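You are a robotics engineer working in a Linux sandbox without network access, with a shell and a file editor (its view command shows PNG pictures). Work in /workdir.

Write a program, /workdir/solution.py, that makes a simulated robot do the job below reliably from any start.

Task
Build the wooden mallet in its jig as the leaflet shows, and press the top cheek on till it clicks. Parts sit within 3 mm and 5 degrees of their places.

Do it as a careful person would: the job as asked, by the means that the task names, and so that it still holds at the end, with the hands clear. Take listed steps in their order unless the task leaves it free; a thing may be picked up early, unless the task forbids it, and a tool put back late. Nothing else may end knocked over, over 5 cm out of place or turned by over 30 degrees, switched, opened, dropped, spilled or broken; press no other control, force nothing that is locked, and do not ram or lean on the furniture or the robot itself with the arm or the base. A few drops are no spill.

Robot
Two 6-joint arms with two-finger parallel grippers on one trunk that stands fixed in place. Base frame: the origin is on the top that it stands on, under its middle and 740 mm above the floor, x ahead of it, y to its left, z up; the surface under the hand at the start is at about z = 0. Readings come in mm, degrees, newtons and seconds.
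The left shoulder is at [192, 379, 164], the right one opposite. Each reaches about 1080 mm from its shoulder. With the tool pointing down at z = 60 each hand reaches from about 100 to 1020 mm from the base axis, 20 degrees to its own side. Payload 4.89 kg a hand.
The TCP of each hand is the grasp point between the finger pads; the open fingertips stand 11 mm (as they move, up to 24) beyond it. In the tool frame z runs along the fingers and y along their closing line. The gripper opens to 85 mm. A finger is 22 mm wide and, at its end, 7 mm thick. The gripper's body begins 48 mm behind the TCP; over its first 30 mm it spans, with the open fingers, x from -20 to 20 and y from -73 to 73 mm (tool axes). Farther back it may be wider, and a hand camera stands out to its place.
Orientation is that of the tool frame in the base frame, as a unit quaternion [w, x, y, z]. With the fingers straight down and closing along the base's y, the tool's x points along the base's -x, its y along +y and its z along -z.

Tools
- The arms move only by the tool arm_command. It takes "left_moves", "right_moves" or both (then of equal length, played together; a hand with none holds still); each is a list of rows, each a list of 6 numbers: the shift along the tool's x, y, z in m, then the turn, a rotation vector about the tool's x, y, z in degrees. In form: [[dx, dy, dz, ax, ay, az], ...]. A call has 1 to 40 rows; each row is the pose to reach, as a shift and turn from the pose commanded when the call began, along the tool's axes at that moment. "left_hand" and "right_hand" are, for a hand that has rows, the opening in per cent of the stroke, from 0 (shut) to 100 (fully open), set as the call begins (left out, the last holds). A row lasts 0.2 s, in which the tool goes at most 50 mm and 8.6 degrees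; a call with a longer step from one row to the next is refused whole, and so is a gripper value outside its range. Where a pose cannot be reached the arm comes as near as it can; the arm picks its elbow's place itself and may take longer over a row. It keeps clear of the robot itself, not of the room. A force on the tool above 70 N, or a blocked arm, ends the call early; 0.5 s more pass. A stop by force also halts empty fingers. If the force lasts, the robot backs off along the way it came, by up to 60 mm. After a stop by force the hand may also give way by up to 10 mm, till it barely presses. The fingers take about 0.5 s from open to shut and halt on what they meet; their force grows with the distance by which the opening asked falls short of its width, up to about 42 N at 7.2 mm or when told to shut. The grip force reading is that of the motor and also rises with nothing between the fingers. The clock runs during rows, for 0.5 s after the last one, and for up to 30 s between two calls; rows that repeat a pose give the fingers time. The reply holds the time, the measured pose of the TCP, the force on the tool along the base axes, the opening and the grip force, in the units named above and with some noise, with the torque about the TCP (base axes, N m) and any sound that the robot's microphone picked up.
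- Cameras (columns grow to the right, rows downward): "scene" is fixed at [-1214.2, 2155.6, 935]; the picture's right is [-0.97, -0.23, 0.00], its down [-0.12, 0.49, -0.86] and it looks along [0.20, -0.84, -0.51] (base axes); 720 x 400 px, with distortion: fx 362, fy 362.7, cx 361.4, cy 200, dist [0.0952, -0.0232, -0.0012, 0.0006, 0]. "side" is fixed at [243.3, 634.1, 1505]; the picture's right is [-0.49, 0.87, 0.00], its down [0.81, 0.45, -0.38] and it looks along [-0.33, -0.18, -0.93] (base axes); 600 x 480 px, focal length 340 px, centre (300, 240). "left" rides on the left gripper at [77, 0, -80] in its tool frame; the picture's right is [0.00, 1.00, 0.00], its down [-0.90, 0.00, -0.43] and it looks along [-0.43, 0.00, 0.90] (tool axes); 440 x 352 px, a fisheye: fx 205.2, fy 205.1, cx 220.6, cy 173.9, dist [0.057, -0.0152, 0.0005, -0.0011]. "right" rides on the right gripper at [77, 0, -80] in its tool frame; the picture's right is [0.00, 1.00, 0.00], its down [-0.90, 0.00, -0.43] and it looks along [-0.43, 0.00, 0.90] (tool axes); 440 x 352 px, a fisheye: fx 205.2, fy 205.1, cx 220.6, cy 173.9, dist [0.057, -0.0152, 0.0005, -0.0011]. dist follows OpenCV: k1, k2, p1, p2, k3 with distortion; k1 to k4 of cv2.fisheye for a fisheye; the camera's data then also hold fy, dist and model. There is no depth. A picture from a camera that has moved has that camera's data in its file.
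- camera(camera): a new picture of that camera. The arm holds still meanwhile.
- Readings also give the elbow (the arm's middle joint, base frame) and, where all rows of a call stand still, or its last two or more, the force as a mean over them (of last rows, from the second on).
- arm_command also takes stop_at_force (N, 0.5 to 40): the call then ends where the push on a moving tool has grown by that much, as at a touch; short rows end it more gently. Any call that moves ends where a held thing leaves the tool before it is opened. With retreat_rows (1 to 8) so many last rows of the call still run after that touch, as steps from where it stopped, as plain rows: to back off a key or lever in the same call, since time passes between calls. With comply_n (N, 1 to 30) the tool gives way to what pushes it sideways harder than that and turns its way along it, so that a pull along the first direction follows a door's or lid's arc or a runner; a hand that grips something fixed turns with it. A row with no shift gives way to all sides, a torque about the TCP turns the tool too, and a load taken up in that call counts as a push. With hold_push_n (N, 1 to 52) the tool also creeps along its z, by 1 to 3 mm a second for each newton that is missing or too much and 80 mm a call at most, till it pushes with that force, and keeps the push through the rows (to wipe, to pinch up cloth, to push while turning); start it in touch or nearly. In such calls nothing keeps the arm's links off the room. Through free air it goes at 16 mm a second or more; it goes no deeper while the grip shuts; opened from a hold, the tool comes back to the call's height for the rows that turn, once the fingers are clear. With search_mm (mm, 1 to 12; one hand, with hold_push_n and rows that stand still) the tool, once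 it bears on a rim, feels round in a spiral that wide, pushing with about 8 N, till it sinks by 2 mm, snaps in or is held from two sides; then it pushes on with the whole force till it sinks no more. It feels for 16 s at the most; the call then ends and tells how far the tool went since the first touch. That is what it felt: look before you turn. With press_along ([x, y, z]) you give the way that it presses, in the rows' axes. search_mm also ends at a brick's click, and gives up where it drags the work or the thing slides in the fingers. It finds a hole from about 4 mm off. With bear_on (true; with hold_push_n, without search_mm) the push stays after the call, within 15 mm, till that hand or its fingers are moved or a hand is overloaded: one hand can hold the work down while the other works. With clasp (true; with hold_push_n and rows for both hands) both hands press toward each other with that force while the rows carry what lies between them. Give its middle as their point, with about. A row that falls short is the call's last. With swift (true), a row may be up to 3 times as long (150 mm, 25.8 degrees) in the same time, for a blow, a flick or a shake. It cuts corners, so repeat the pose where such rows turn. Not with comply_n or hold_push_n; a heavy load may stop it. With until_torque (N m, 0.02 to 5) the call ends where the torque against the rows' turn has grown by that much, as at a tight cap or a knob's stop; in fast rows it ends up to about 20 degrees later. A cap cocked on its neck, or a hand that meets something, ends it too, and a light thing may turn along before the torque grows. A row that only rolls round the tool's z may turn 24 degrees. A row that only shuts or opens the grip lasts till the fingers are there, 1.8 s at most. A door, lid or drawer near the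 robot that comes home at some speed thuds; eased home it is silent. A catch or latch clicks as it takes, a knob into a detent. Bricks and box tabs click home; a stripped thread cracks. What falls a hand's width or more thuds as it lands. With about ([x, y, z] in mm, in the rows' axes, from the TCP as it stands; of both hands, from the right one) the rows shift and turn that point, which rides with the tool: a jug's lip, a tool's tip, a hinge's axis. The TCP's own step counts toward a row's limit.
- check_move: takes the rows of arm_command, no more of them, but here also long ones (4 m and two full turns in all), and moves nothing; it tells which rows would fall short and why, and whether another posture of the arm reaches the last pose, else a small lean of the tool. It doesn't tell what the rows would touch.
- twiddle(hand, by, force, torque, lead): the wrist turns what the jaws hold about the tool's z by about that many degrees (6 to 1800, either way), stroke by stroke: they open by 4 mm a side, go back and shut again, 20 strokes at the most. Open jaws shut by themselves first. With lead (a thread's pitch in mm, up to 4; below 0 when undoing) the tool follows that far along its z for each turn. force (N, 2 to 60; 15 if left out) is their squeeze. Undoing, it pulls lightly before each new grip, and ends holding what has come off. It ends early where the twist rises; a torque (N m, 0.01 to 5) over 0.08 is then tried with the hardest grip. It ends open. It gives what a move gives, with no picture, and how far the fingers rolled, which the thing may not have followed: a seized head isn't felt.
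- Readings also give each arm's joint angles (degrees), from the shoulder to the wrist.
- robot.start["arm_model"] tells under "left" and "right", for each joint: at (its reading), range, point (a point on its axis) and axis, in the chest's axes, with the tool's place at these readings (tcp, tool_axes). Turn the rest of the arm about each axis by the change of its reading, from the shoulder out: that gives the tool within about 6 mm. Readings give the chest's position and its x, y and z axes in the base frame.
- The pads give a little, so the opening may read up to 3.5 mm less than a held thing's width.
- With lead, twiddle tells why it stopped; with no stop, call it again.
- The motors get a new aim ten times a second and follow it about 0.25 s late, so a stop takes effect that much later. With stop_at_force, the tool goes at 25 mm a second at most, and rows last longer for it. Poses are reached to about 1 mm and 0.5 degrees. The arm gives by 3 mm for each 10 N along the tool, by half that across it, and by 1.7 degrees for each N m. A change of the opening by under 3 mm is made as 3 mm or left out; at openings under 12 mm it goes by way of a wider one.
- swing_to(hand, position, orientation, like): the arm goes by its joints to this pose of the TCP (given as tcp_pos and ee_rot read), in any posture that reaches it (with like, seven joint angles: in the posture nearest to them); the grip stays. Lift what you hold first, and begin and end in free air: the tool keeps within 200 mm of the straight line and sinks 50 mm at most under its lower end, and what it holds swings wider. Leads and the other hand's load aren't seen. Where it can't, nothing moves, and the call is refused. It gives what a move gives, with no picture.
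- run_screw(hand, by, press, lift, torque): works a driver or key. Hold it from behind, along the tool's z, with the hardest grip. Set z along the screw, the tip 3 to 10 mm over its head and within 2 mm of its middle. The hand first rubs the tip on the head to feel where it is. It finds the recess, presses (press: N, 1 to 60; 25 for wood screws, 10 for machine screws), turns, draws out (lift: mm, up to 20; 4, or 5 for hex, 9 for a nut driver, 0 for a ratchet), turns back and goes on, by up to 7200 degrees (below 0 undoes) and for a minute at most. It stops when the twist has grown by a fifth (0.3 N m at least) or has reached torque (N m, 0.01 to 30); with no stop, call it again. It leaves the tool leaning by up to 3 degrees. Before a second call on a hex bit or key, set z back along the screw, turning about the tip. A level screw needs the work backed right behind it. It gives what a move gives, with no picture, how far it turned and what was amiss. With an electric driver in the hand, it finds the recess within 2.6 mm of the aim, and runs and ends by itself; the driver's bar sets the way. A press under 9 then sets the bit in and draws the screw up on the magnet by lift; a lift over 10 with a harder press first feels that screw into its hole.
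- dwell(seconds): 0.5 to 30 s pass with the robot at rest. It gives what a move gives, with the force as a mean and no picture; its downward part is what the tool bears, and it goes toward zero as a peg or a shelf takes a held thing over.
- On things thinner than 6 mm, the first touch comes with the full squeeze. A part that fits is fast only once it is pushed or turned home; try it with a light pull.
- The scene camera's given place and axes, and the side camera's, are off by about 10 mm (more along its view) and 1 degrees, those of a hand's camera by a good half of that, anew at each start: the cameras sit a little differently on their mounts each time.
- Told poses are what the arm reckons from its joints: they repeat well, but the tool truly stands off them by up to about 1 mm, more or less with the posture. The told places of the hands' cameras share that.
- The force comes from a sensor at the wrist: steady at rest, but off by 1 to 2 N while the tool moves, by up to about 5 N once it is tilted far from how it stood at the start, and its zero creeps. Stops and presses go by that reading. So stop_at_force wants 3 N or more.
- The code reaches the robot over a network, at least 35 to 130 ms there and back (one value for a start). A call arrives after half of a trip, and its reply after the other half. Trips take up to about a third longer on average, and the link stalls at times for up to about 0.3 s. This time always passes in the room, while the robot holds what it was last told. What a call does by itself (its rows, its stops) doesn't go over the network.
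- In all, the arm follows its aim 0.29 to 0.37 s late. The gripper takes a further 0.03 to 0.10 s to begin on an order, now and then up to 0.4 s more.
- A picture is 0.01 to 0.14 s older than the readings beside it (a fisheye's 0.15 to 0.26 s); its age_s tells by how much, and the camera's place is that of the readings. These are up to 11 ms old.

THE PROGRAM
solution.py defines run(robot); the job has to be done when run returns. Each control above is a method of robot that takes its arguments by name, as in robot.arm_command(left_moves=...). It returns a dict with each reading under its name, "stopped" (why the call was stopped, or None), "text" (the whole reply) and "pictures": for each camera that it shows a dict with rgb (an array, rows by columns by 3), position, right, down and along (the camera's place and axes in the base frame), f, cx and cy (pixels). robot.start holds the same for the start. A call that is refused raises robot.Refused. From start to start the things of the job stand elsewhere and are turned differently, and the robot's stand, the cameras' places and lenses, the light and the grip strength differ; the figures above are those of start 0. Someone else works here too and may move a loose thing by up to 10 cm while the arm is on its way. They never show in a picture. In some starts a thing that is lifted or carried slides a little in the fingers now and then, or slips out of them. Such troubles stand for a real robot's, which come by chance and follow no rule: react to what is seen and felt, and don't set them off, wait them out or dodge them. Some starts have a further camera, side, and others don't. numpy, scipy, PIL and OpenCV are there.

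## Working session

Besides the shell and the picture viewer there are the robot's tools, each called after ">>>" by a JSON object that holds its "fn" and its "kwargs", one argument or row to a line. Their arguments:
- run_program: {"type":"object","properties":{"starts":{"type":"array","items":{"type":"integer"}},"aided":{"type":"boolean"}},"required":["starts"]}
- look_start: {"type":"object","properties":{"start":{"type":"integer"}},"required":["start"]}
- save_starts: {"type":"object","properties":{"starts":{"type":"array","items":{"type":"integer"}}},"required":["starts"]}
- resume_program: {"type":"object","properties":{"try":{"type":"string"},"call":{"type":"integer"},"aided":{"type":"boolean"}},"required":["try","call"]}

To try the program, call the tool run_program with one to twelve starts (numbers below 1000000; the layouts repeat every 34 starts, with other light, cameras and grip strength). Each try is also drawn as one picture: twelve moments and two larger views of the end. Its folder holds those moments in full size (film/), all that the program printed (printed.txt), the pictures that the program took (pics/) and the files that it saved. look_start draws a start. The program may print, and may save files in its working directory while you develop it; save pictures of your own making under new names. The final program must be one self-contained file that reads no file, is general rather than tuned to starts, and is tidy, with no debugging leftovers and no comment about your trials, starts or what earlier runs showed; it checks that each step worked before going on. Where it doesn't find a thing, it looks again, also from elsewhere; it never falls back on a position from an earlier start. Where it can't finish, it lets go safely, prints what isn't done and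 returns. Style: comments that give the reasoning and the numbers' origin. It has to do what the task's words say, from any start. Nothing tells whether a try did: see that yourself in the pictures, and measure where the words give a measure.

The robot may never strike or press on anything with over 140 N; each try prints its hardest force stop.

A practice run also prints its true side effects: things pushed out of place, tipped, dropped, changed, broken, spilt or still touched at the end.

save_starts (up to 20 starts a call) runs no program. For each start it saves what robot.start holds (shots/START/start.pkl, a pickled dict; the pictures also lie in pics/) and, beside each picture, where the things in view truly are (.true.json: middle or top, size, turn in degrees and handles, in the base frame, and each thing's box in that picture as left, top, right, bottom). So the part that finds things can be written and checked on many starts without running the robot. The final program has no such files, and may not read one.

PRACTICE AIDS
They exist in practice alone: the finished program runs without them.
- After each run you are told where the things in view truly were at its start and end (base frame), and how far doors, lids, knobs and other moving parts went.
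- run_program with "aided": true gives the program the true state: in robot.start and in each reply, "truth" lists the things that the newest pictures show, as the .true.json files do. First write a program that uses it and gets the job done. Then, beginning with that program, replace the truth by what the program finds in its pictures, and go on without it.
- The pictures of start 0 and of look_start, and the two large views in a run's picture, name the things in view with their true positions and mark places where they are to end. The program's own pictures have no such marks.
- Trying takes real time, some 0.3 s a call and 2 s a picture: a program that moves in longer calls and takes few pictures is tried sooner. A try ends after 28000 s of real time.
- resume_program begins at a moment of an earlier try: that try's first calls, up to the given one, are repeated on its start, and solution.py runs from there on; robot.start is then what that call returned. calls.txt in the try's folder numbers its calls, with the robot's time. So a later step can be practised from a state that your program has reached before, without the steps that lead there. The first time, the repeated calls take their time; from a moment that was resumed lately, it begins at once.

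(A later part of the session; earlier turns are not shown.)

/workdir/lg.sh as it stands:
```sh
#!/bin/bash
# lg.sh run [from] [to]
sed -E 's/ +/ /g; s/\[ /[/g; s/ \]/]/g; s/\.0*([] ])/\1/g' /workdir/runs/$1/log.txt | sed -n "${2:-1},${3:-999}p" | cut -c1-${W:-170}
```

```bash
cd /workdir && W=190 ./lg.sh 017_start1 | tail -12; echo; W=190 ./lg.sh 017_start7 | awk '/misfit handle/{f=1} f' | tail -32; echo;  W=190 ./lg.sh 017_start11 | awk '/DROPPED top/{f=1} f' | grep -v -E "fresh|mark" | head -44
```

```text
[57][58] again 0.15 2
[59][60][61] found 0.84 [406.53 184.96 0] 155.31 0 true [-0.9 0 0.5] tilt 180
 misfit near block [179.66 -280.07 -30.97 -0 0.01 155.39]
near block direct [11.57 0 25.82 -0 30] 72.0
[62] mark pegged cheek 0.88 [273.14 465.41 12] 0.2
[63] over 0.92 [-0.99 0.02 0 0 -0 0.26]
 gripped 0.1 [-0.7 0.1 0.7] [-0.59 -0.01 -0.02 0.02 0.01]
[64] fresh 0.89 true [0 -0.4 0.5] tilt 180
[65] hold 0.98 [0.24 0.21 -0.12 0.03 0.09 -0.05] true [-0.3 -0.9 -0.1] tilt 180
 no way [396.8 189 50.4 155.6 30.01] [240.22 465.11 111.8 0.24 30.01]
!! near block: there is no clear way
!! Not done: there is nowhere to set the near block down Parts not built in: near block, handle, top cheek.

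 mark near block 0.93 [226.94 264.5 31] 0.35
[81] over 0.91 [0.51 0.92 0 0 0 -0.01]
 gripped 0.85 [0.7 -0.4 1.4] [-0.35 -0.05 0.25 -0.2 -0.09]
[82] fresh 0.91 true [-0 -1 -0.5] tilt 180
[83] hold 0.92 [0.13 -0.59 0.43 0.57 0.01 0.07] true [0.4 -1 -0.3] tilt 180
 way [425 231 54 80 25] [301 149 119 88 22] [272 159 105 90 25] [272 159 105 90 25]
[84] hold 0.9 [0.16 -0.88 -1.66 -0.1 0.01 -0.13] true [-0.6 -0.9 -0] tilt 179
[85] hold 0.91 [0.35 -1.29 -0.93 0.4 0.01 -0.02] true [0.7 -0.8 -0.4] tilt 180
 down [0.44 -0.32 -0.4] [0.04 0.41]
[86][87] again 0.84 2
 found 0.84 [271.95 150.26 31] 0.23 0 true [0.1 -0.3 -0.5] tilt 180
 misfit handle [0.69 -1.88 0.01 -0 -0 0.24]
[88][89] again 0.81 2
 found 0.81 [271.88 150.18 31] 0.23 0 true [0.1 -0.2 -0.5] tilt 180
 misfit handle [0.63 -1.96 0.01 -0 -0 0.25]
[90] over 0.93 [0.59 0.55 0 0 0 -0.18]
 gripped 0.85 [1.4 -1.4 1.3] [-0.17 0.1 -0.05 -0.08 -0.09]
[91][92] again 0.83 2
 found 0.83 [271.74 152.29 31] 0.13 0 true [0.3 -0.3 -0.5] tilt 180
 misfit handle [0.48 0.15 0.01 -0 -0 0.14]
[93][94] again 0.99 2
 found 0.99 [196.42 -90.71 -0] 30.88 0 true [0.4 -0.5 0.5] tilt 0
[95] over 0.98 [-0.22 -0.12 -0 0 0 -0.02]
 gripped 0.1 [0.7 0.1 0.4] [-0.02 0.28 0.03 0.02 -0.09]
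[96] fresh 0.96 true [1.1 -0 0.5] tilt 0
 way [199 -89 50 31 15] [224 -64 93 26 17] [310 169 137 3 8] [310 169 137 3 8]
 > 625.6 stopped in row 8 (left hand): the held thing left the tool; the commanded pose is now the measured one
harness the arm did not get to its goal (stopped in row 8 (left hand): the held thing left the tool; the commanded pose is now the measured one)
[97][98] again 0.15 2
[99][100][101] found 0.59 [258.87 -18.19 29.02] -2.5 65.46 true [4.4 -2.9 -8.3] tilt 46
 misfit top cheek [-12.34 -283.33 -20.97 65.24 -5.54 -4.85]
!! Not done: neither hand can get at the top cheek Parts not built in: top cheek.

DROPPED top cheek [184.16 40.58 130 -14.18 39.22] -36.51
[100][101] again 0.11 2
[102][103][104] found 0.97 [174.83 80.05 0] 130.28 0 true [-0.8 -0.9 0.5] tilt 0
 misfit top cheek [96.81 335.28 -49.96 0.01 0 -49.71]
top cheek direct [-3.41 0 25.17 180 15] 72.0
[106] over 0.97 [-0.04 -0.11 0 -0 -0 -0.01]
 gripped 0.1 [-0.6 0.5 0.3] [-0.04 -0.07 0.83 -0.16 -0.24]
[108] hold 0.95 [0.25 0.13 -0.14 0.04 0.04 0.01] true [-0.4 -0.3 0.5] tilt 0
 way [177 78 51 -50 15] [199 154 88 -48 10] [275 416 112 0 15] [275 416 112 0 15]
 > 710.4 stopped in row 9 (left hand): the held thing left the tool; the commanded pose is now the measured one
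!! top cheek: the arm did not get to its goal (stopped in row 9 (left hand): the held thing left the tool; the commanded pose is now the measured one)
[109][110] again 0.11 2
[111][112][113] found 0.88 [192.21 219.46 20.34] -60.19 28.39 true [0.2 -0.3 -0.6] tilt 28
 misfit top cheek [-79.45 -195.87 -29.64 21.67 -20.44 -60.49]
top cheek relay left [4.61 0 25.56 -0 20] [189.22 215.86 45.18 -60.19 13.38] 72 [120 250 0] -80.0
[114] over 0.98 [-0.08 -0.53 -0.15 0.11 -0.16 0.34]
 gripped -13.6 [-3.5 6.5 31.1] [0.01 -0.13 8.8 -0.85 0.16]
!! top cheek: the fingers shut to 44 mm
[115][116] again 0.24 2
[117][118][119] found 0.82 [179.7 216.99 9.8] 110.43 12.01 true [-0.1 -0.2 -0.1] tilt 12
 misfit top cheek [91.96 198.33 -40.18 -6.99 10.71 -69.73]
top cheek relay left [-4.61 0 25.56 180 20] [178.89 213.94 35.46 -69.57 15.47] 72 [120 250 0] 100.0
[120] over 0.88 [-0.21 -0.08 0.17 0.28 -0.62 -0.28]
 gripped 1.9 [-0.7 0.6 0.1] [-0.12 0.3 0.06 0.17 0.01]
 way [180 214 60 -70 16] [121 246 51 -79 20] [121 246 51 -79 20]
[122] hold 0.75 [0.97 1.01 -3.99 -0.04 0.01 0.04] SLID true [-1.2 -1.1 3.5] tilt 11
[123][124] again 0.95 2
 found 0.95 [119.93 249.55 0] -80.11 0 true [0.6 -0 0.5] tilt 0
 misfit top cheek [-151.74 -165.79 -49.98 -0.01 -0.01 -80.1]
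top cheek direct [4.61 0 25.56 -0 20] 72.0
[126] over 0.96 [0.01 0.09 0 -0 -0 0.04]
 gripped 0.1 [0.1 0.4 -0.2] [0.29 -0.12 0.34 0.05 0.12]
 > 858 stopped in row 5 (left hand): the held thing left the tool; the commanded pose is now the measured one
!! top cheek: it did not come up
[128][129] again 0.49 2
[130][131][132] found 0.94 [119.47 249.77 0] 99.92 0 true [0.1 -0.6 0.5] tilt 0
 misfit top cheek [152.2 165.57 -49.98 0.01 0.01 -80.06]
top cheek direct [-4.61 0 25.56 180 20] 72.0
[134] over 0.94 [-0.13 -0.1 0 0 0 0.05]
 gripped 0.1 [-0.3 0.7 -1.4] [0 0.19 0.14 0.07 -0.14]
[136] hold 0.96 [0.28 -0.03 -0.18 0.01 0.03 -0.01] true [0.3 -0.2 -0.2] tilt 0
 way [120 245 50 -80 20] [184 284 86 -48 19] [276 416 112 0 20] [276 416 112 0 20]
[137] hold 0.89 [0.49 -0.19 -0.42 -0.01 0.6 0.09] true [0.3 -0.2 0.1] tilt 0
[138] hold 0.92 [0.7 -0.22 -0.38 -0.04 0.17 0.14] true [-0.3 -0.9 0.4] tilt 0
```

```bash
cd /workdir; ls; wc -l src/*; cat mk.sh; cat lg.sh
```

```text
__pycache__
ba0.py
ba1.py
c0.npy
cam.py
dev.py
dims.py
ed.py
kin.py
leaf.npy
lg.sh
lib.py
m1.png
m2.png
m3.png
mk.sh
mont.py
ortho.py
pics
py
runs
shots
solution.py
src
start0
t1.py
t2.py
t3.py
t4.py
t5.py
t6.py
t7.py
t8.py
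t9.py
tab.py
truth.py
   56 src/a_head.py
  106 src/b_kin.py
  192 src/c_shapes.py
  417 src/d_vision.py
  198 src/e_bench.py
  147 src/f_grips.py
   76 src/g_arm.py
  216 src/h_find.py
  386 src/i_build.py
   31 src/t_survey.py
   36 src/z_dev.py
   41 src/zz_drop.py
 1902 total
#!/bin/bash
# mk.sh -> development build; mk.sh final -> without the development lines; mk.sh drop -> with forced falls
cd /workdir
if [ "$1" = final ]; then cat src/[a-s]_*.py | grep -v '# DEV$' > solution.py
elif [ "$1" = drop ]; then cat src/[a-s]_*.py src/z_dev.py src/zz_drop.py > solution.py
else cat src/[a-s]_*.py src/z_dev.py > solution.py; fi
python3 -m py_compile solution.py && wc -l solution.py
#!/bin/bash
# lg.sh run [from] [to]
sed -E 's/ +/ /g; s/\[ /[/g; s/ \]/]/g; s/\.0*([] ])/\1/g' /workdir/runs/$1/log.txt | sed -n "${2:-1},${3:-999}p" | cut -c1-${W:-170}
```

```bash
cd /workdir; cat src/a_head.py src/b_kin.py src/c_shapes.py
```

```text
"""Builds the wooden mallet in its jig."""
import dataclasses
import itertools

import cv2
import numpy as np
from scipy.ndimage import gaussian_filter1d
from scipy.sparse.csgraph import dijkstra
from scipy.spatial.transform import Rotation

UP = np.array([0.0, 0.0, 1.0])


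class Setback(Exception):
    """A step has gone wrong, but may be tried again after a fresh look."""


class Failure(Exception):
    """The job cannot be finished."""


def unit(v):
    return v / np.maximum(np.linalg.norm(v, axis=-1, keepdims=True), 1e-9)


def wrap(degrees, period=360.0):
    return (degrees + period / 2) % period - period / 2


def frame(x=0.0, y=0.0, z=0.0, yaw=0.0):
    """A level 4 x 4 frame."""
    return nudge([x, y, z, 0.0, 0.0, yaw])


def nudge(step):
    """The frame that a shift (mm) and a rotation vector (degrees) lead to."""
    result = np.eye(4)
    result[:3, :3] = cv2.Rodrigues(np.radians(np.asarray(step[3:], float)))[0]
    result[:3, 3] = step[:3]
    return result


def apply(transform, points):
    return np.asarray(points, float) @ transform[:3, :3].T + transform[:3, 3]


def heading(transform):
    """The turn of a frame about the vertical, read from its y axis."""
    return np.degrees(np.arctan2(-transform[0, 1], transform[1, 1]))


def lean(transform):
    """How far a frame's z axis is off the vertical."""
    return np.degrees(np.arccos(np.clip(transform[2, 2], -1, 1)))


# ---------------------------------------------------------------------------
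# The arms
#
# A tool pose is (x, y, z, yaw, tilt).  The closing line always stays level, as
# the parts' gripped faces are upright.  With a tilt the wrist leans towards
# the direction `yaw`, and the camera, on the other side, rises.

# Link sizes in mm, from robot.start["arm_model"]; the arms are mirror images.
ARM_BASE = {"left": np.array([60.0, 420.0, 164.0]), "right": np.array([60.0, -420.0, 164.0])}
UPPER_ARM, FOREARM, WRIST_ASIDE, WRIST_AHEAD, WRIST_TO_TCP = 425.0, 392.0, 134.0, 100.0, 242.0
MAST = (np.zeros(3), np.array([0.0, 0.0, 1200.0]), 45.0)  # the post between the arms
MARGIN = 40.0  # the gap between these links' capsules from which on check_move has no objection


def tool_frames(poses):
    poses = np.asarray(poses, float)
    yaw, tilt = np.radians(poses[..., 3]), np.radians(poses[..., 4:5])
    ahead = np.stack([np.cos(yaw), np.sin(yaw), 0 * yaw], -1)
    result = np.zeros(poses.shape[:-1] + (4, 4))
    result[..., :3, 0] = np.sin(tilt) * UP - np.cos(tilt) * ahead
    result[..., :3, 1] = np.cross(UP, ahead)
    result[..., :3, 2] = -np.cos(tilt) * UP - np.sin(tilt) * ahead
    result[..., :3, 3] = poses[..., :3]
    result[..., 3, 3] = 1
    return result


def tool_pose(transform):
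    """The pose nearest to a tool frame."""
    return np.r_[transform[:3, 3], heading(transform), np.degrees(np.arctan2(transform[2, 0], -transform[2, 2]))]


def fingertip(width):
    """How far the fingertips stand beyond the TCP, as felt on the bench."""
    return np.interp(width, [17, 29, 42, 58, 68, 85], [24.4, 23.9, 22.4, 20.0, 17.0, 11.1])


def distance(points, capsule):
    """The least distance, over the points' first axis, to the skin of a capsule (end, end, radius)."""
    start, end, radius = capsule
    axis = end - start
    along = np.clip(((points - start) * axis).sum(-1) / (axis * axis).sum(-1), 0, 1)
    return np.linalg.norm(points - start - along[..., None] * axis, axis=-1).min(0, initial=1000) - radius


def gap(capsule, other):
    return distance(np.linspace(capsule[0], capsule[1], 9), other) - capsule[2]


class Posture:
    """Elbow-up inverse kinematics of one arm for many tool poses, with capsules round its links."""

    def __init__(self, side, poses):
        self.tools = tool_frames(np.atleast_2d(poses))
        tcp, across, closing, along = (self.tools[:, :3, k] for k in (3, 0, 1, 2))
        hand = 1.0 if side == "right" else -1.0
        base = ARM_BASE[side]
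        wrist3 = tcp - WRIST_TO_TCP * along
        out = wrist3 - base
        radius = np.hypot(out[:, 0], out[:, 1])
        bearing = np.arctan2(out[:, 1], out[:, 0]) - hand * np.arcsin(np.minimum(WRIST_ASIDE / radius, 1))
        ahead = np.stack([np.cos(bearing), np.sin(bearing), 0 * bearing], -1)
        aside = hand * np.cross(UP, ahead)
        link = hand * unit(np.cross(along, aside))
        wrist2 = wrist3 - WRIST_AHEAD * link
        wrist1 = wrist2 - 127 * aside
        forward, rise = ((wrist1 - base) * ahead).sum(-1), wrist1[:, 2] - base[2]
        cosine = (forward ** 2 + rise ** 2 - UPPER_ARM ** 2 - FOREARM ** 2) / (2 * UPPER_ARM * FOREARM)
        bend = np.arccos(np.clip(cosine, -1, 1))
        lift = np.arctan2(forward, rise) - np.arctan2(FOREARM * np.sin(bend), UPPER_ARM + FOREARM * np.cos(bend))
        upper = np.sin(lift)[:, None] * ahead + np.cos(lift)[:, None] * UP
        elbow = base + 7 * aside + UPPER_ARM * upper
        roll = np.degrees(np.arctan2((np.cross(-link, across) * along).sum(-1), -(link * across).sum(-1)))
        self.bearing = wrap(np.degrees(bearing))
        fold = np.degrees(np.arccos((along * aside).sum(-1)))
        # The joints' ranges less a few degrees.  A nearly straight elbow or wrist is left out too, and so is a
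        # wrist folded so far (148 degrees) that the hand meets the forearm.
        self.reachable = ((radius > WRIST_ASIDE + 20) & (abs(self.bearing) < 166) & (abs(roll) < 168)
                          & (bend > np.radians(20)) & (bend < np.radians(161)) & (lift > np.radians(-90))
                          & (fold > 25) & (fold < 140))
        centre = np.broadcast_to(base, tcp.shape)
        self.trunk = [(centre - 164 * UP, centre + 20 * UP, 60),
                      (base + 38 * aside, base + 158 * aside, 60),
                      (base + 138 * aside, base + 138 * aside + 400 * upper, 50)]
        self.forearm = [(elbow + 20 * aside, elbow + 140 * aside, 55), (elbow, wrist1, 38)]
        self.wrist = [(wrist1 - 20 * aside, wrist1 + 120 * aside, 40),
                      (wrist2 - 10 * link, wrist2 + 110 * link, 40),
                      (wrist3 - 20 * along, wrist3 + 100 * along, 40)]
        self.hand = [(tcp - 142 * along, tcp - 52 * along, 22),
                     (tcp - 65 * along - 40 * closing, tcp - 65 * along + 40 * closing, 22),
                     (tcp - 42 * closing, tcp + 42 * closing, 2),
                     (tcp + 77 * across - 100 * along, tcp + 47 * across - 105 * along, 7)]
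        self.links = self.trunk + self.forearm + self.wrist + self.hand

    def clearance(self, others, load):
        """How far each pose keeps from the robot itself; negative where it is out of reach.

        The robot knows nothing of the load (points in the tool frame), for which 22 mm count as the full margin.
        """
        gaps = [gap(a, b) for a in self.wrist + self.hand for b in self.trunk]
        gaps += [gap(a, b) - 10 for a in self.links[1:] for b in others]
        gaps += [distance(self.place(load).swapaxes(0, 1), b) + MARGIN - 22 for b in self.trunk]
        return np.where(self.reachable, np.min(gaps, 0), -100)

    def place(self, points):
        return points @ self.tools[:, :3, :3].transpose(0, 2, 1) + self.tools[:, None, :3, 3]
# ---------------------------------------------------------------------------
# The parts and the jig
#
# Sizes in mm, measured in calibrated close views.  Each frame has its origin
# on the underside and, once the part is built in, the jig's axes: x along the
# mallet's head, y from the handle towards the head.

THICK = 19.0  # every part is cut from the same board
BOARD_TOP = 12.0
PEGS = [(x, y) for x in (-45.0, 45.0) for y in (-14.0, 14.0)]
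PEG_RADIUS, PEG_TOP = 4.0, 49.0

# Weights of red, green and blue under which a surface is brighter than its surroundings.
REDDISH = (1.3, -0.8, 0.0)
RED_ON_GREEN = (1.2, -1.2, 0.0)
PALE = (0.4, 0.3, 0.1)
DARK = (-0.6, -0.2, 0.0)


def rectangle(x0, x1, y0, y1):
    x0, x1, y0, y1 = min(x0, x1), max(x0, x1), min(y0, y1), max(y0, y1)
    return [(x0, y0), (x1, y0), (x1, y1), (x0, y1)]


class Slab:
    """An upright convex prism; its corners run anticlockwise."""

    def __init__(self, corners, low, high, tint=PALE, creased=True):
        self.corners, self.low, self.high = np.array(corners, float), low, high
        self.tint, self.creased = tint, creased
        along = unit(np.roll(self.corners, -1, 0) - self.corners)
        self.sides = np.c_[along[:, 1], -along[:, 0], np.zeros(len(along))]
        self.normals = np.vstack([self.sides, UP, -UP])
        self.offsets = np.r_[(self.sides[:, :2] * self.corners).sum(1), high, -low]

    def depth(self, points):
        """How far inside the points lie; negative outside."""
        return (self.offsets - points @ self.normals.T).min(-1)

    def hides(self, points, eye, grow):
        """Whether the sight lines from the points to the eye cross the slab, grown by so much."""
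        room = self.offsets + grow - points @ self.normals.T
        rate = (eye - points) @ self.normals.T
        crossing = room / np.where(abs(rate) < 1e-9, 1e-9, rate)
        enter = np.where(rate <= -1e-9, crossing, 0).max(-1)
        leave = np.where(rate > -1e-9, crossing, 1).min(-1)
        return enter < leave


class Shape:
    """Slabs, round holes (x, y, z) in their faces, and pegs, with sample points along their edges."""

    def __init__(self, slabs, holes=(), pegs=(), spacing=3.0):
        self.slabs, self.holes, self.pegs = slabs, np.reshape(holes, (-1, 3)), pegs
        self.top = slabs[0].high
        rows = []
        for slab in slabs:
            for start, end, side in zip(slab.corners, np.roll(slab.corners, -1, 0), slab.sides):
                length = np.linalg.norm(end - start)
                count = max(1, int(length / spacing))
                for share in (1.5 + (np.arange(count) + 0.5) / count * (length - 3)) / length:
                    point = np.r_[start + share * (end - start), slab.high]
                    if all(other.depth(point + 0.5 * side - 0.5 * UP) < 0 for other in slabs):
                        rows.append([*point, *side, *slab.tint, slab.high - slab.low, slab.creased])
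        rows = np.array(rows)
        self.rim, self.outward, self.tint = rows[:, :3], rows[:, 3:6], rows[:, 6:9]
        self.wall, self.creased = rows[:, 9], rows[:, 10] > 0
        corners = cv2.convexHull(np.vstack([slab.corners for slab in slabs]).astype(np.float32))[:, 0]
        self.corners = np.c_[corners, np.zeros(len(corners))]
        self.middle = (self.corners.min(0) + self.corners.max(0) + self.top * UP) / 2
        turn = np.linspace(0, 2 * np.pi, 16, endpoint=False)
        self.ring = np.c_[np.cos(turn), np.sin(turn), 0 * turn]
        self.posts = [Slab(np.add(peg, PEG_RADIUS * self.ring[::2, :2]), THICK, PEG_TOP) for peg in pegs]
        self.solids = slabs + self.posts

    def edges(self, eye, focal, fine, upended):
        """The edges that face the eye: (points, tangents, outward directions, tints, weights).

        Outlines are always there; the creases between face and side are added for fine work.
        """
        rows = []

        def add(points, outward, tint, weight=1.0, tangents=None):
            tangents = np.cross(UP, outward) if tangents is None else tangents
            rows.append([*np.broadcast_arrays(points, tangents, outward, tint), np.full(len(points), weight)])

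        near, far = self.rim, self.rim - self.wall[:, None] * UP
        if eye[2] < self.top / 2:
            near, far = far, near
        sight = eye - near
        # How wide the side face looks, in pixels.  A narrow one blurs its two edges together.
        wide = focal * self.wall * (sight * self.outward).sum(1) / (sight * sight).sum(1)
        hidden, plain = wide < 0.6, wide > (3.0 if fine else 0.6)
        add(near[hidden], self.outward[hidden], self.tint[hidden])
        # An edge that rests on something lies in its own shadow, and counts less.
        add(far[plain], self.outward[plain], self.tint[plain], 0.35 if fine and not upended else 1)
        for corner in self.corners if upended else ():
            add(corner + np.arange(2, THICK, 3)[:, None] * UP, unit(corner), PALE, tangents=UP)
        if fine:
            for creases, weight in ((plain & self.creased, 1.0), (~plain & ~hidden & self.creased, 0.3)):
                add(near[creases], self.outward[creases], PALE, weight * (0.5 if upended else 1))
            for hole in self.holes:
                if hole[2] == near[0, 2] and abs(unit(eye - hole)[2]) > 0.4:
                    add(hole + PEG_RADIUS * self.ring, self.ring, DARK)
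            for peg in self.pegs:
                foot = np.r_[peg, 0.0]
                towards = unit((eye - foot) * [1, 1, 0])
                grazing = PEG_RADIUS / max(np.hypot(*(eye - foot)[:2]), PEG_RADIUS)
                tip = self.ring[self.ring @ towards < grazing]  # the rim under the 1 mm chamfer
                add(foot + (PEG_TOP - 1) * UP + 0.97 * PEG_RADIUS * tip, tip, PALE)
                for sign in (-1, 1) if grazing < 0.5 else ():
                    side = grazing * towards + sign * np.sqrt(1 - grazing ** 2) * np.cross(UP, towards)
                    heights = np.arange(THICK + 6, PEG_TOP - 2, 3.0)[:, None]
                    add(foot + PEG_RADIUS * side + heights * UP, side, PALE, tangents=UP)
        return [np.concatenate(column) for column in zip(*rows)]

    def skeleton(self):
        """A few points on each of a part's twelve edges, from its middle, and the normals of the faces that meet there."""
        rows = [(corner + THICK / 2 * UP, np.sign(corner) * [1, 0, 0], np.sign(corner) * [0, 1, 0]) for corner in self.corners]
        for way in np.unique(np.rint(self.outward), axis=0):
            along = np.flatnonzero(self.outward @ way > 0.9)
            count = 2 + min(len(along) // 12, 3)
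            for index in along[((np.arange(count) + 0.5) / count * len(along)).astype(int)]:
                rows += [(self.rim[index], UP, self.outward[index]), (self.rim[index] - THICK * UP, -UP, self.outward[index])]
        spots, faces, sides = np.array(rows).transpose(1, 0, 2)
        return spots - self.middle, faces, sides


def core_block(sign):
    """The block for the end of the head at sign * x.  Its inner face slopes by 5 degrees."""
    corners = [(sign * x, y) for x, y in [(-31.8, -29), (20, -29), (20, 29), (-26.7, 29)]]
    return Shape([Slab(corners[::sign], 0, THICK, REDDISH)], holes=[(0, y, z) for y in (-14, 14) for z in (0, THICK)])


def handle_shape():
    """A dovetail at the head's end (+y), a waist, and a grip with a hanging hole."""
    half_widths = [(-150, 16.9), (-80, 16.2), (45, 12.8), (86, 12.8), (150, 18.2)]
    slabs = [Slab([(-w0, y0), (w0, y0), (w1, y1), (-w1, y1)], 0, THICK, (0.9, -0.1, 0.0))
             for (y0, w0), (y1, w1) in zip(half_widths, half_widths[1:])]
    return Shape(slabs, holes=[(0, -135, 0), (0, -135, THICK)], spacing=5.0)


def jig_shape():
    """The board, the four corner stops round the head, and the saddle for the handle."""
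    slabs = [Slab(rectangle(-82, 82, -275, 54), 0, BOARD_TOP, RED_ON_GREEN, creased=False)]
    for sx in (-1, 1):
        for sy in (-1, 1):
            slabs.append(Slab(rectangle(sx * 65.6, sx * 77.5, sy * 14, sy * 41.5), BOARD_TOP, 19.6, creased=False))
            slabs.append(Slab(rectangle(sx * 42, sx * 65.6, sy * 29.6, sy * 41.5), BOARD_TOP, 19.6, creased=False))
        slabs.append(Slab(rectangle(sx * 18.5, sx * 32, -245, -215), BOARD_TOP, 38.6, creased=False))
    slabs.append(Slab(rectangle(-18.5, 18.5, -245, -215), BOARD_TOP, BOARD_TOP + THICK, creased=False))
    return Shape(slabs, spacing=5.0)


CHEEK = Slab(rectangle(-65, 65, -29, 29), 0, THICK, REDDISH)
SHAPES = {
    "jig": jig_shape(),
    "pegged cheek": Shape([CHEEK], pegs=PEGS),
    "far block": core_block(1),
    "near block": core_block(-1),
    "handle": handle_shape(),
    "top cheek": Shape([CHEEK], holes=[(x, y, 0) for x, y in PEGS]),
}


class Body:
    """A part or the jig, with its frame in the base frame."""

    def __init__(self, name, pose):
        self.name, self.shape, self.pose = name, SHAPES[name], pose

    @property
    def place(self):
        return self.pose[:3, 3]

    @property
    def centre(self):
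        return apply(self.pose, self.shape.middle)

    @property
    def upended(self):
        """Whether it stands on an edge, more or less, rather than lies on a face."""
        return 50 < lean(self.pose) < 130

    def twins(self):
        """The part turned about its middle in the ways that leave its outline almost the same."""
        spins = (0, 90, 180, 270) if "block" in self.name else (0, 180)
        middle = frame(*self.shape.middle)
        return [Body(self.name, self.pose @ middle @ nudge([0, 0, 0, 0, flip, 0]) @ frame(yaw=spin) @ np.linalg.inv(middle))
                for flip in (0, 180) for spin in spins]
```

```bash
cd /workdir; cat src/d_vision.py
```

```text
# ---------------------------------------------------------------------------
# Seeing

def gripper_slabs(width):
    """Boxes round the pads, their links and the gripper's body, in the tool frame."""
    tip, half = fingertip(width), width / 2
    slabs = [Slab(rectangle(-38, 38, -45, 45), -150, -70), Slab(rectangle(-20, 20, -73, 73), -90, -56)]
    for sign in (-1, 1):
        slabs.append(Slab(rectangle(-11, 11, sign * half, sign * (half + 9)), tip - 38, tip))
        slabs.append(Slab(rectangle(-15, 15, sign * (half + 2), sign * (half + 32)), tip - 62, tip - 30))
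        slabs.append(Slab(rectangle(-20, 20, sign * min(half + 1, 34), sign * 73), -90, min(tip - 55, -40)))
    return slabs


class Camera:
    """A hand camera.  `mount` takes its told frame to its true one."""

    def __init__(self):
        self.mount = np.eye(4)
        self.calibrated = False


class Picture:
    """A fisheye picture, and what the robot itself hides in it."""

    def __init__(self, data, camera, tool, width, links):
        self.rgb = data["rgb"].astype(np.float32)
        self.focal = np.array([data["f"], data.get("fy", data["f"])])
        self.centre = np.array([data["cx"], data["cy"]])
        self.distortion = np.asarray(data["dist"], float)
        self.camera, self.tool, self.links = camera, tool, links
        self.gripper = gripper_slabs(width)
        left, _, right = np.linalg.svd(np.c_[data["right"], data["down"], data["along"]])
        self.told = np.eye(4)
        self.told[:3, :3], self.told[:3, 3] = left @ right, data["position"]

    @property
    def pose(self):
        return self.told @ self.camera.mount

    def lens(self, points):
        """Pixels of points in the camera's frame."""
        radius = np.maximum(np.hypot(points[..., 0], points[..., 1]), 1e-9)
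        angle = np.minimum(np.arctan2(radius, points[..., 2]), 1.4)
        bent = angle * np.polyval(np.r_[self.distortion[::-1], 1], angle ** 2)
        return self.centre + self.focal * points[..., :2] * (bent / radius)[..., None]

    def project(self, points):
        return self.lens(apply(np.linalg.inv(self.pose), points))

    def inside(self, pixels, border=4):
        """Within the frame and the lens's bright circle (1.08 focal lengths)."""
        size = np.array(self.rgb.shape[1::-1])
        return ((pixels > border).all(-1) & (pixels < size - 1 - border).all(-1)
                & (np.linalg.norm((pixels - self.centre) / self.focal, axis=-1) < 1.08))

    def sample(self, pixels, image=None):
        grid = pixels.reshape(-1, pixels.shape[-2], 2).astype(np.float32)
        values = cv2.remap(self.rgb if image is None else image, grid[..., 0], grid[..., 1], cv2.INTER_LINEAR)
        return values.reshape(pixels.shape[:-1] + values.shape[2:])

    def shows(self, points, body=None, others=()):
        """Which points (base frame) are in plain view."""
        eye = self.pose[:3, 3]
        seen = self.inside(self.project(points))
        blockers = [(self.tool, self.gripper, 1.5)]
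        blockers += [(other.pose, other.shape.solids, 1.0) for other in others if other is not body]
        if body is not None:
            blockers.append((body.pose, body.shape.solids, -0.4))
        for pose, slabs, grow in blockers:
            back = np.linalg.inv(pose)
            local, local_eye = apply(back, points), apply(back, eye)
            for slab in slabs:
                seen &= ~slab.hides(local, local_eye, grow)
        sight = points - eye
        for start, end, radius in self.links:
            for centre in np.linspace(start, end, 2 + int(np.linalg.norm(end - start) / radius)):
                share = np.clip(sight @ (centre - eye) / (sight * sight).sum(-1), 0, 1)
                seen &= np.linalg.norm(eye + share[..., None] * sight - centre, axis=-1) > radius + 5
        return seen

    def mat(self):
        """Which pixels show the bench's green mat.

        Greenness is about 0.2 there and under 0.06 on grey or white, whatever the colour cast.
        """
        rgb = cv2.GaussianBlur(self.rgb, (0, 0), 1.2)
        greenness = np.log(rgb + 8) @ [-0.5, 1, -0.5]
        green = (greenness > 0.08) & (rgb[..., 1] > 25)
        green &= greenness > 0.55 * np.median(np.r_[greenness[green], 0.2])
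        return cv2.morphologyEx(green.astype(np.uint8), cv2.MORPH_OPEN, np.ones((3, 3), np.uint8))


class Match:
    """Where a picture shows a body's edges, each sought within `reach` pixels of its expected place."""

    FAINT = 2.5  # grey levels per pixel; the grain of wood and camera stays under this

    def __init__(self, picture, body, others, reach, fine):
        self.picture, self.body = picture, body
        to_camera = np.linalg.inv(picture.pose) @ body.pose
        edges = body.shape.edges(np.linalg.inv(to_camera)[:3, 3], picture.focal[0], fine, body.upended)
        seen = picture.shows(apply(body.pose, edges[0]), body, others)
        self.points, tangents, outward, tints, self.weights = (column[seen] for column in edges)
        self.count = len(self.points)
        if not self.count:
            return
        pixels = picture.lens(apply(to_camera, self.points))
        along = unit(picture.lens(apply(to_camera, self.points + 0.1 * tangents)) - pixels)
        self.across = along[:, ::-1] * [1, -1]
        self.across *= np.sign(((picture.lens(apply(to_camera, self.points + 0.1 * outward)) - pixels)
                                * self.across).sum(1, keepdims=True))
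        steps = np.arange(-reach - 2.5, reach + 2.51, 0.5)
        line = pixels[:, None] + steps[:, None] * self.across[:, None]
        profile = np.mean([picture.sample(line + shift * along[:, None]) for shift in (-1.5, -0.5, 0.5, 1.5)], 0)
        change = -2 * gaussian_filter1d(profile, 1.5, axis=1, order=1)[:, 4:-4]
        if body.place[2] < BOARD_TOP / 2 and lean(body.pose) < 10:
            fall = (change * tints[:, None]).sum(-1)
        else:  # off the mat, the background may be lighter or darker
            fall = 0.55 * np.linalg.norm(change, axis=-1)
        steps, before, here, after = steps[5:-5], fall[:, :-2], fall[:, 1:-1], fall[:, 2:]
        peaks = np.where((here >= before) & (here > after), here, 0)
        best = (np.sqrt(np.maximum(peaks, 0)) * (1 - 0.4 * (steps / reach) ** 2)).argmax(1)
        before, here, after, self.strength = (a[np.arange(self.count), best] for a in (before, here, after, peaks))
        self.offset = steps[best] + 0.25 * (before - after) / np.minimum(before - 2 * here + after, -1e-6)
        self.found = self.strength > self.FAINT
        self.targets = pixels + np.where(self.found, self.offset, 0)[:, None] * self.across

    def linearised(self, scale):
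        """Misses in pixels, their weights, and their derivatives by the body's frame and the camera's."""
        to_camera = np.linalg.inv(self.picture.pose) @ self.body.pose
        seen_at = apply(to_camera, self.points)
        pixels = self.picture.lens(seen_at)
        miss = ((pixels - self.targets) * self.across).sum(1)
        slope = np.stack([((self.picture.lens(seen_at + 0.01 * axis) - pixels) * self.across).sum(1)
                          for axis in np.eye(3)], 1) / 0.01
        local = slope @ to_camera[:3, :3]
        weight = self.weights * self.found * np.minimum(self.strength / 12, 1) / (1 + (miss / scale) ** 2) ** 2
        return (miss, weight, np.c_[local, np.radians(np.cross(self.points, local))],
                -np.c_[slope, np.radians(np.cross(seen_at, slope))])


# How far a body may be off its first guess: shifts in mm and turns in degrees, in its own frame.
LYING = np.array([20, 20, 0.01, 0.01, 0.01, 15])
TUMBLED = np.array([20, 20, 10, 15, 15, 15])
MOUNT_PLAY = np.array([6, 6, 12, 0.7, 0.7, 0.7])


def difference(before, after):
    """The nudge that leads from one frame to another."""
    step = np.linalg.inv(before) @ after
    return np.r_[step[:3, 3], Rotation.from_matrix(step[:3, :3]).as_rotvec(degrees=True)]


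def fit(bodies, pictures, reaches=(4, 3, 2, 1.5), play=LYING, others=(), camera=None):
    """Moves the bodies, and the camera's mount if it is given, till their edges meet the pictures'."""
    guesses = [body.pose for body in bodies] + [np.eye(4)]
    stiffness = 1 / np.r_[np.tile(play, len(bodies)), MOUNT_PLAY] ** 2
    for reach in reaches:
        matches = [(index, Match(picture, body, [*bodies, *others], reach, fine=reach <= 3))
                   for index, body in enumerate(bodies) for picture in pictures]
        for scale in (reach, 0.7 * reach, 0.5 * reach):
            poses = [body.pose for body in bodies] + [camera.mount if camera else np.eye(4)]
            normal = np.diag(stiffness)
            pull = stiffness * np.concatenate([difference(*pair) for pair in zip(guesses, poses)])
            for index, match in matches:
                if match.count:
                    miss, weight, by_body, by_mount = match.linearised(scale)
                    rows = np.zeros((match.count, len(stiffness)))
                    rows[:, 6 * index:6 * index + 6] = by_body
                    rows[:, -6:] = by_mount * (match.picture.camera is camera)
                    normal += rows.T @ (weight[:, None] * rows)
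                    pull += rows.T @ (weight * miss)
            steps = -np.linalg.solve(normal, pull).reshape(-1, 6)
            for body, step in zip(bodies, steps):
                body.pose = body.pose @ nudge(step)
            if camera:
                camera.mount = camera.mount @ nudge(steps[-1])


def support(body, pictures, others=()):
    """The share of the body's visible edges that the pictures show where they belong; near views count most."""
    hits = total = 0.0
    for picture in pictures:
        match = Match(picture, body, others, 2, fine=True)
        if match.count:
            weight = np.linalg.norm(picture.pose[:3, 3] - body.place) ** -2
            hits += weight * match.weights @ (match.found * np.exp(-0.5 * (match.offset / 0.8) ** 2))
            total += weight * max(match.weights.sum(), 0.3 * len(body.shape.rim))
    return hits / total if total else 0.0


def anchor(picture, jig, others):
    """Takes the arm's own error, up to 1 mm, out of a picture's place, so that it agrees with others about the jig."""
    seen = Body("jig", jig.pose)
    fit([seen], [picture], (3, 2, 1.5), np.array([0.5, 0.5, 0.3, 0.05, 0.05, 0.1]), others)
    picture.told = jig.pose @ np.linalg.inv(seen.pose) @ picture.told
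    return picture


@dataclasses.dataclass(order=True)
class Trial:
    """A body, and how well the pictures bear it out."""

    score: float
    body: Body = dataclasses.field(compare=False)


def slid(body, pinch, picture, others):
    """The best trial for a part that is held at its point `pinch`.

    Between the pads it can slide, mostly downwards and by some 6 mm at a time, and pitch.  A close fit
    catches about half of that, so it is started from a grid of such slides.
    """
    across = np.rint(picture.tool[:3, 1] @ body.pose[:3, :3])
    along = unit(np.cross(across, body.pose[2, :3]))
    down = np.cross(across, along)
    play = np.r_[3.5 - 2.5 * abs(across), 0.4 + 3.6 * abs(across)]
    trials = []
    for shifts, pitches in (((0, -3.5, 3.5), (0, -7, 7)), ((0, -5, 5), (-14, 14, -21, 21, -28, 28))):
        for shift, drop, pitch in itertools.product(shifts, (0, 5, 10), pitches):
            slide = nudge(np.r_[pinch + shift * along + drop * down, pitch * across]) @ frame(*-pinch)
            guess = Body(body.name, body.pose @ slide)
            fit([guess], [picture], (3, 2, 1.5), play, others)
            # Of two that fit alike, the smaller slide is the likelier.
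            change = difference(body.pose, guess.pose)
            trials.append(Trial(support(guess, [picture], others) - 0.004 * np.linalg.norm(change), guess))
        if max(trials).score > 0.65:
            break
    return max(trials)


def contrast(body, pictures, spots, beside, others):
    """How much brighter the spots are than the points beside them on a face; None if that is not in view."""
    spots, beside = apply(body.pose, spots), apply(body.pose, beside)
    ratios, weights = [], []
    for picture in pictures:
        seen = picture.shows(spots, None, [b for b in others if b is not body]) & picture.shows(beside, body, others)
        seen &= abs(unit(picture.pose[:3, 3] - beside) @ body.pose[:3, 2]) > 0.3
        if seen.any():
            one, other = (picture.sample(picture.project(points[seen])) @ PALE + 3 for points in (spots, beside))
            ratios.append(np.median(np.log(one / other)))
            weights.append(np.linalg.norm(picture.pose[:3, 3] - body.place) ** -4)
    return np.exp(np.average(ratios, weights=weights)) if ratios else None


def likeness(body, pictures, others=()):
    """The edge support, cut down where holes or pegs belie the body's name or the way up that it lies."""
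    score, holes = support(body, pictures, others), body.shape.holes
    tests = [(holes, holes + [9, 0, 0], [0.9, 0.7])] if len(holes) else []
    if "cheek" in body.name:
        tips, feet = np.c_[PEGS, [PEG_TOP - 2] * 4], np.c_[PEGS, [THICK] * 4]
        tests.append((tips, feet * [0.5, 1, 1], [1.2, 1.5] if body.shape.pegs else [1.5, 1.2]))
        if not body.shape.pegs:
            tests.append((feet, feet + [9, 0, 0], [0.55, 0.75]))
    for spots, beside, (wrong, right) in tests:
        ratio = contrast(body, pictures, spots, beside, others)
        if ratio is not None:
            score *= np.interp((ratio - wrong) / (right - wrong), [0, 1], [0.4, 1])
    return score


class TopView:
    """The pictures laid together on the level plane at height z."""

    def __init__(self, pictures, z, area, cell):
        (x0, x1), (y0, y1) = area
        self.z, self.cell, self.origin = z, cell, np.array([x0, y0])
        grid = np.stack(np.meshgrid(np.arange(x0, x1, cell), np.arange(y0, y1, cell), [z], indexing="ij"), -1)[:, :, 0]
        self.eyes = [picture.pose[:3, 3] for picture in pictures]
        self.layers, mat = [], 0
        for picture in pictures:
            seen = picture.shows(grid[::3, ::3].reshape(-1, 3)).reshape(grid[::3, ::3].shape[:2])
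            seen = cv2.erode(np.kron(seen, np.ones((3, 3))), np.ones((3, 3)))[:len(grid), :grid.shape[1]]
            weight = seen * (100 / np.linalg.norm(grid - picture.pose[:3, 3], axis=-1)) ** 4
            pixels = picture.project(grid)
            self.layers.append((cv2.GaussianBlur(picture.sample(pixels), (0, 0), 1.0), weight))
            mat = mat + weight * picture.sample(pixels, picture.mat())
        self.weight = sum(weight for _, weight in self.layers) + 1e-12
        # A thing's middle lies in a patch that is not mat, and not far from that patch's edge.
        self.depth = cell * cv2.distanceTransform(np.uint8(mat < 0.5 * self.weight), cv2.DIST_L2, 3)

    def candidates(self, name, count, turn_step=5.0, taken=()):
        """Bodies at the places where the outline of the shape's top fits best, away from the taken ones."""
        shape, bins = SHAPES[name], 24
        level = shape.rim[:, 2] == shape.top
        stride = max(1, level.sum() // 40)
        rim, outward = shape.rim[level][::stride], shape.outward[level][::stride]
        falls = np.zeros((bins,) + self.weight.shape, np.float32)
        for rgb, weight in self.layers:
            by_x, by_y = np.gradient(rgb @ np.float32(shape.slabs[0].tint))
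            for k in range(bins // 2):
                angle = 2 * np.pi * k / bins
                fall = -(np.cos(angle) * by_x + np.sin(angle) * by_y)
                square = (fall ** 2 / (np.hypot(by_x, by_y) + 1) / (abs(fall) + 5)) * weight / self.weight
                falls[k] += square * (fall > 0)
                falls[k + bins // 2] += square * (fall < 0)
        middle = shape.middle * [1, 1, 0]
        pad = int(np.abs(rim - middle).max() * 1.5 / self.cell) + 2
        falls = np.pad(falls, ((0, 0), (pad, pad), (pad, pad)))
        cells = np.argwhere((self.depth > 4) & (self.depth < 110))
        for body in taken:
            local = apply(np.linalg.inv(body.pose), np.c_[self.origin + self.cell * cells, np.zeros(len(cells))])
            cells = cells[np.all([slab.depth(local * [1, 1, 0] + UP) < 0 for slab in body.shape.slabs], 0)]
        flat = (cells[:, 0] + pad) * falls.shape[2] + cells[:, 1] + pad
        turns = np.arange(0, 360, turn_step)
        scores = np.zeros((len(turns), len(cells)), np.float32)
        for row, yaw in zip(scores, turns):
            shifts = np.rint(apply(frame(yaw=yaw), rim - middle) / self.cell).astype(int)
            sides = np.rint((np.degrees(np.arctan2(outward[:, 1], outward[:, 0])) + yaw) * bins / 360).astype(int)
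            for (dx, dy, _), side in zip(shifts, sides % bins):
                row += falls[side].ravel()[flat + dx * falls.shape[2] + dy]
        bodies = []
        while len(bodies) < count and scores.size and scores.max() > 0.15 * len(rim):
            turn, cell = np.unravel_index(scores.argmax(), scores.shape)
            x, y = self.origin + self.cell * cells[cell]
            bodies.append(Body(name, frame(x, y, self.z - shape.top, turns[turn]) @ frame(*-middle)))
            near = np.linalg.norm(cells - cells[cell], axis=1) * self.cell < 0.4 * np.abs(rim - middle).max()
            scores[np.ix_(abs(wrap(turns - turns[turn], 180 if "cheek" in name else 360)) < 40, near)] = 0
        return bodies

    def edge_distances(self, bins):
        """For each picture and each direction, how far every cell is from an edge that runs that way."""
        result = []
        for rgb, weight in self.layers:
            by_x, by_y = np.gradient(rgb, axis=(0, 1))
            across = (by_x + 1j * by_y) ** 2  # the doubled angle leaves out which side is the brighter
            across = across.sum(-1)
            strength = np.sqrt(abs(across)).astype(np.float32)
            edge = (strength > 3) & (strength > 0.8 * cv2.dilate(strength, np.ones((3, 3)))) & (weight > 0)
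            direction = np.angle(across) / (2 * np.pi) * bins
            result.append([self.cell * cv2.distanceTransform(np.uint8(~edge | (abs(wrap(direction - k, bins)) > 1)),
                                                             cv2.DIST_L2, 3) for k in range(bins)])
        return np.array(result)

    def tumbled(self, name, floor, count=5):
        """Bodies for a part that has fallen any way up, by hill climbing from many random poses.

        `floor` gives the height of what is known to lie under some points.
        """
        shape, bins, random = SHAPES[name], 12, np.random.default_rng(0)
        spots, faces, sides = shape.skeleton()
        vectors = np.float32([spots, faces, sides, np.cross(faces, sides)]).reshape(-1, 3)
        distances, limit = self.edge_distances(bins), np.array(self.weight.shape) - 1

        def scores(centres, turns, blur):
            spot, face, side, tangent = np.split(vectors @ np.float32(turns).transpose(0, 2, 1), 4, axis=1)
            spot += np.float32(centres[:, None])
            total = 0
            for eye, distance in zip(np.float32(self.eyes), distances):
                sight = eye - spot
                slant = sight[..., :2] / sight[..., 2:]
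                cells = np.rint((eye[:2] + slant * (self.z - eye[2]) - self.origin) / self.cell).astype(int)
                cells = np.clip(cells, 0, limit)
                run = tangent[..., :2] - tangent[..., 2:] * slant
                way = np.rint((np.arctan2(run[..., 1], run[..., 0]) / np.pi + 0.5) * bins).astype(int) % bins
                # An edge is an outline if one of its faces is in view, and a fainter crease if both are.
                facing = sum(np.einsum("ijk,ijk->ij", normal, sight) > 0 for normal in (face, side))
                weight = np.float32([0, 1, 0.5])[facing] * np.minimum(np.hypot(run[..., 0], run[..., 1]), 1)
                nearness = 1 / (1 + (distance[way, cells[..., 0], cells[..., 1]] / blur) ** 2)
                total += (weight * nearness).sum(1) / weight.sum(1)
            sunk = np.maximum(floor(spot) - spot[..., 2] - 3, 0).mean(1)
            return total / len(self.eyes) - 0.05 * sunk

        # Degrees about each axis that move the outline about as far as a shift by a millimetre.
        step = np.minimum(70 / np.linalg.norm(np.cross(spots[:, None], np.eye(3)), axis=-1).max(0), 4) * [1, 1, 0.7]

        def jiggled(turns, mm):
            noise = random.normal(size=(len(turns), 3)) * step * mm
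            return turns @ Rotation.from_rotvec(noise, degrees=True).as_matrix()

        cells = np.argwhere(self.depth > 4)
        if not len(cells):
            return []
        # The guesses rest on what is under them: on a face, a long edge or an end, give or take a slant.
        stances = [(0, 0), (0, 0), (90, 0)] + ([] if name == "handle" else [(0, 90)])
        batches = []
        for tip, roll in stances * 12:
            rest = Rotation.from_euler("yx", [tip, roll], degrees=True).as_matrix()
            spin = Rotation.from_rotvec(random.uniform(0, 7, (5000, 1)) * UP).as_matrix()
            turns = jiggled(spin @ rest, random.uniform(0, 12, (5000, 1)))
            centres = np.c_[self.origin + self.cell * cells[random.integers(len(cells), size=5000)], np.zeros(5000)]
            placed = centres[:, None] + spots @ turns.transpose(0, 2, 1)
            centres[:, 2] = np.sort(floor(placed) - placed[..., 2], 1)[:, -3] + random.exponential(5, 5000)
            batches.append((centres, turns, scores(centres, turns, 5)))
        centres, turns, merit = (np.concatenate(column) for column in zip(*batches))
        for keep, blur in zip((1200, 800, 500, 400, 300, 200, 150, 100, 100), (5, 4, 4, 3, 3, 2.5, 2, 2, 2)):
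            parents = np.repeat(merit.argsort()[-keep:], 24)
            mm = blur * np.tile(np.linspace(0, 0.8, 24), keep)[:, None]
            centres = centres[parents] + random.normal(size=(len(mm), 3)) * [1, 1, 2] * mm
            turns = jiggled(turns[parents], mm)
            merit = scores(centres, turns, blur)
            best = 24 * np.arange(keep) + merit.reshape(keep, 24).argmax(1)
            centres, turns, merit = centres[best], turns[best], merit[best]
        bodies = []
        for index in (-merit).argsort():
            body = Body(name, frame(*centres[index] - turns[index] @ shape.middle))
            body.pose[:3, :3] = turns[index]
            if all(abs(difference(twin.pose, other.pose)).max() > 10 for twin in body.twins() for other in bodies):
                bodies.append(body)
        return bodies[:count]


def fitted(guess, pictures, play, others, reaches=(3, 3, 2, 1.5), handicap=0.0):
    """A guess fitted to the pictures, with its likeness."""
    body = Body(guess.name, guess.pose)
    fit([body], pictures, reaches, play, others)
    return Trial(likeness(body, pictures, others) - handicap, body)


def flat_trials(names, pictures, area, others):
    """Trials for the places in the area where such parts may lie flat on the mat."""
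    if not pictures:
        return []
    top = TopView(pictures, THICK, area, 2)
    return [fitted(guess, pictures, LYING, others, (5, 3, 2, 1.5))
            for name in names for guess in top.candidates(name, 8 if "block" in name else 6, taken=others)]
```

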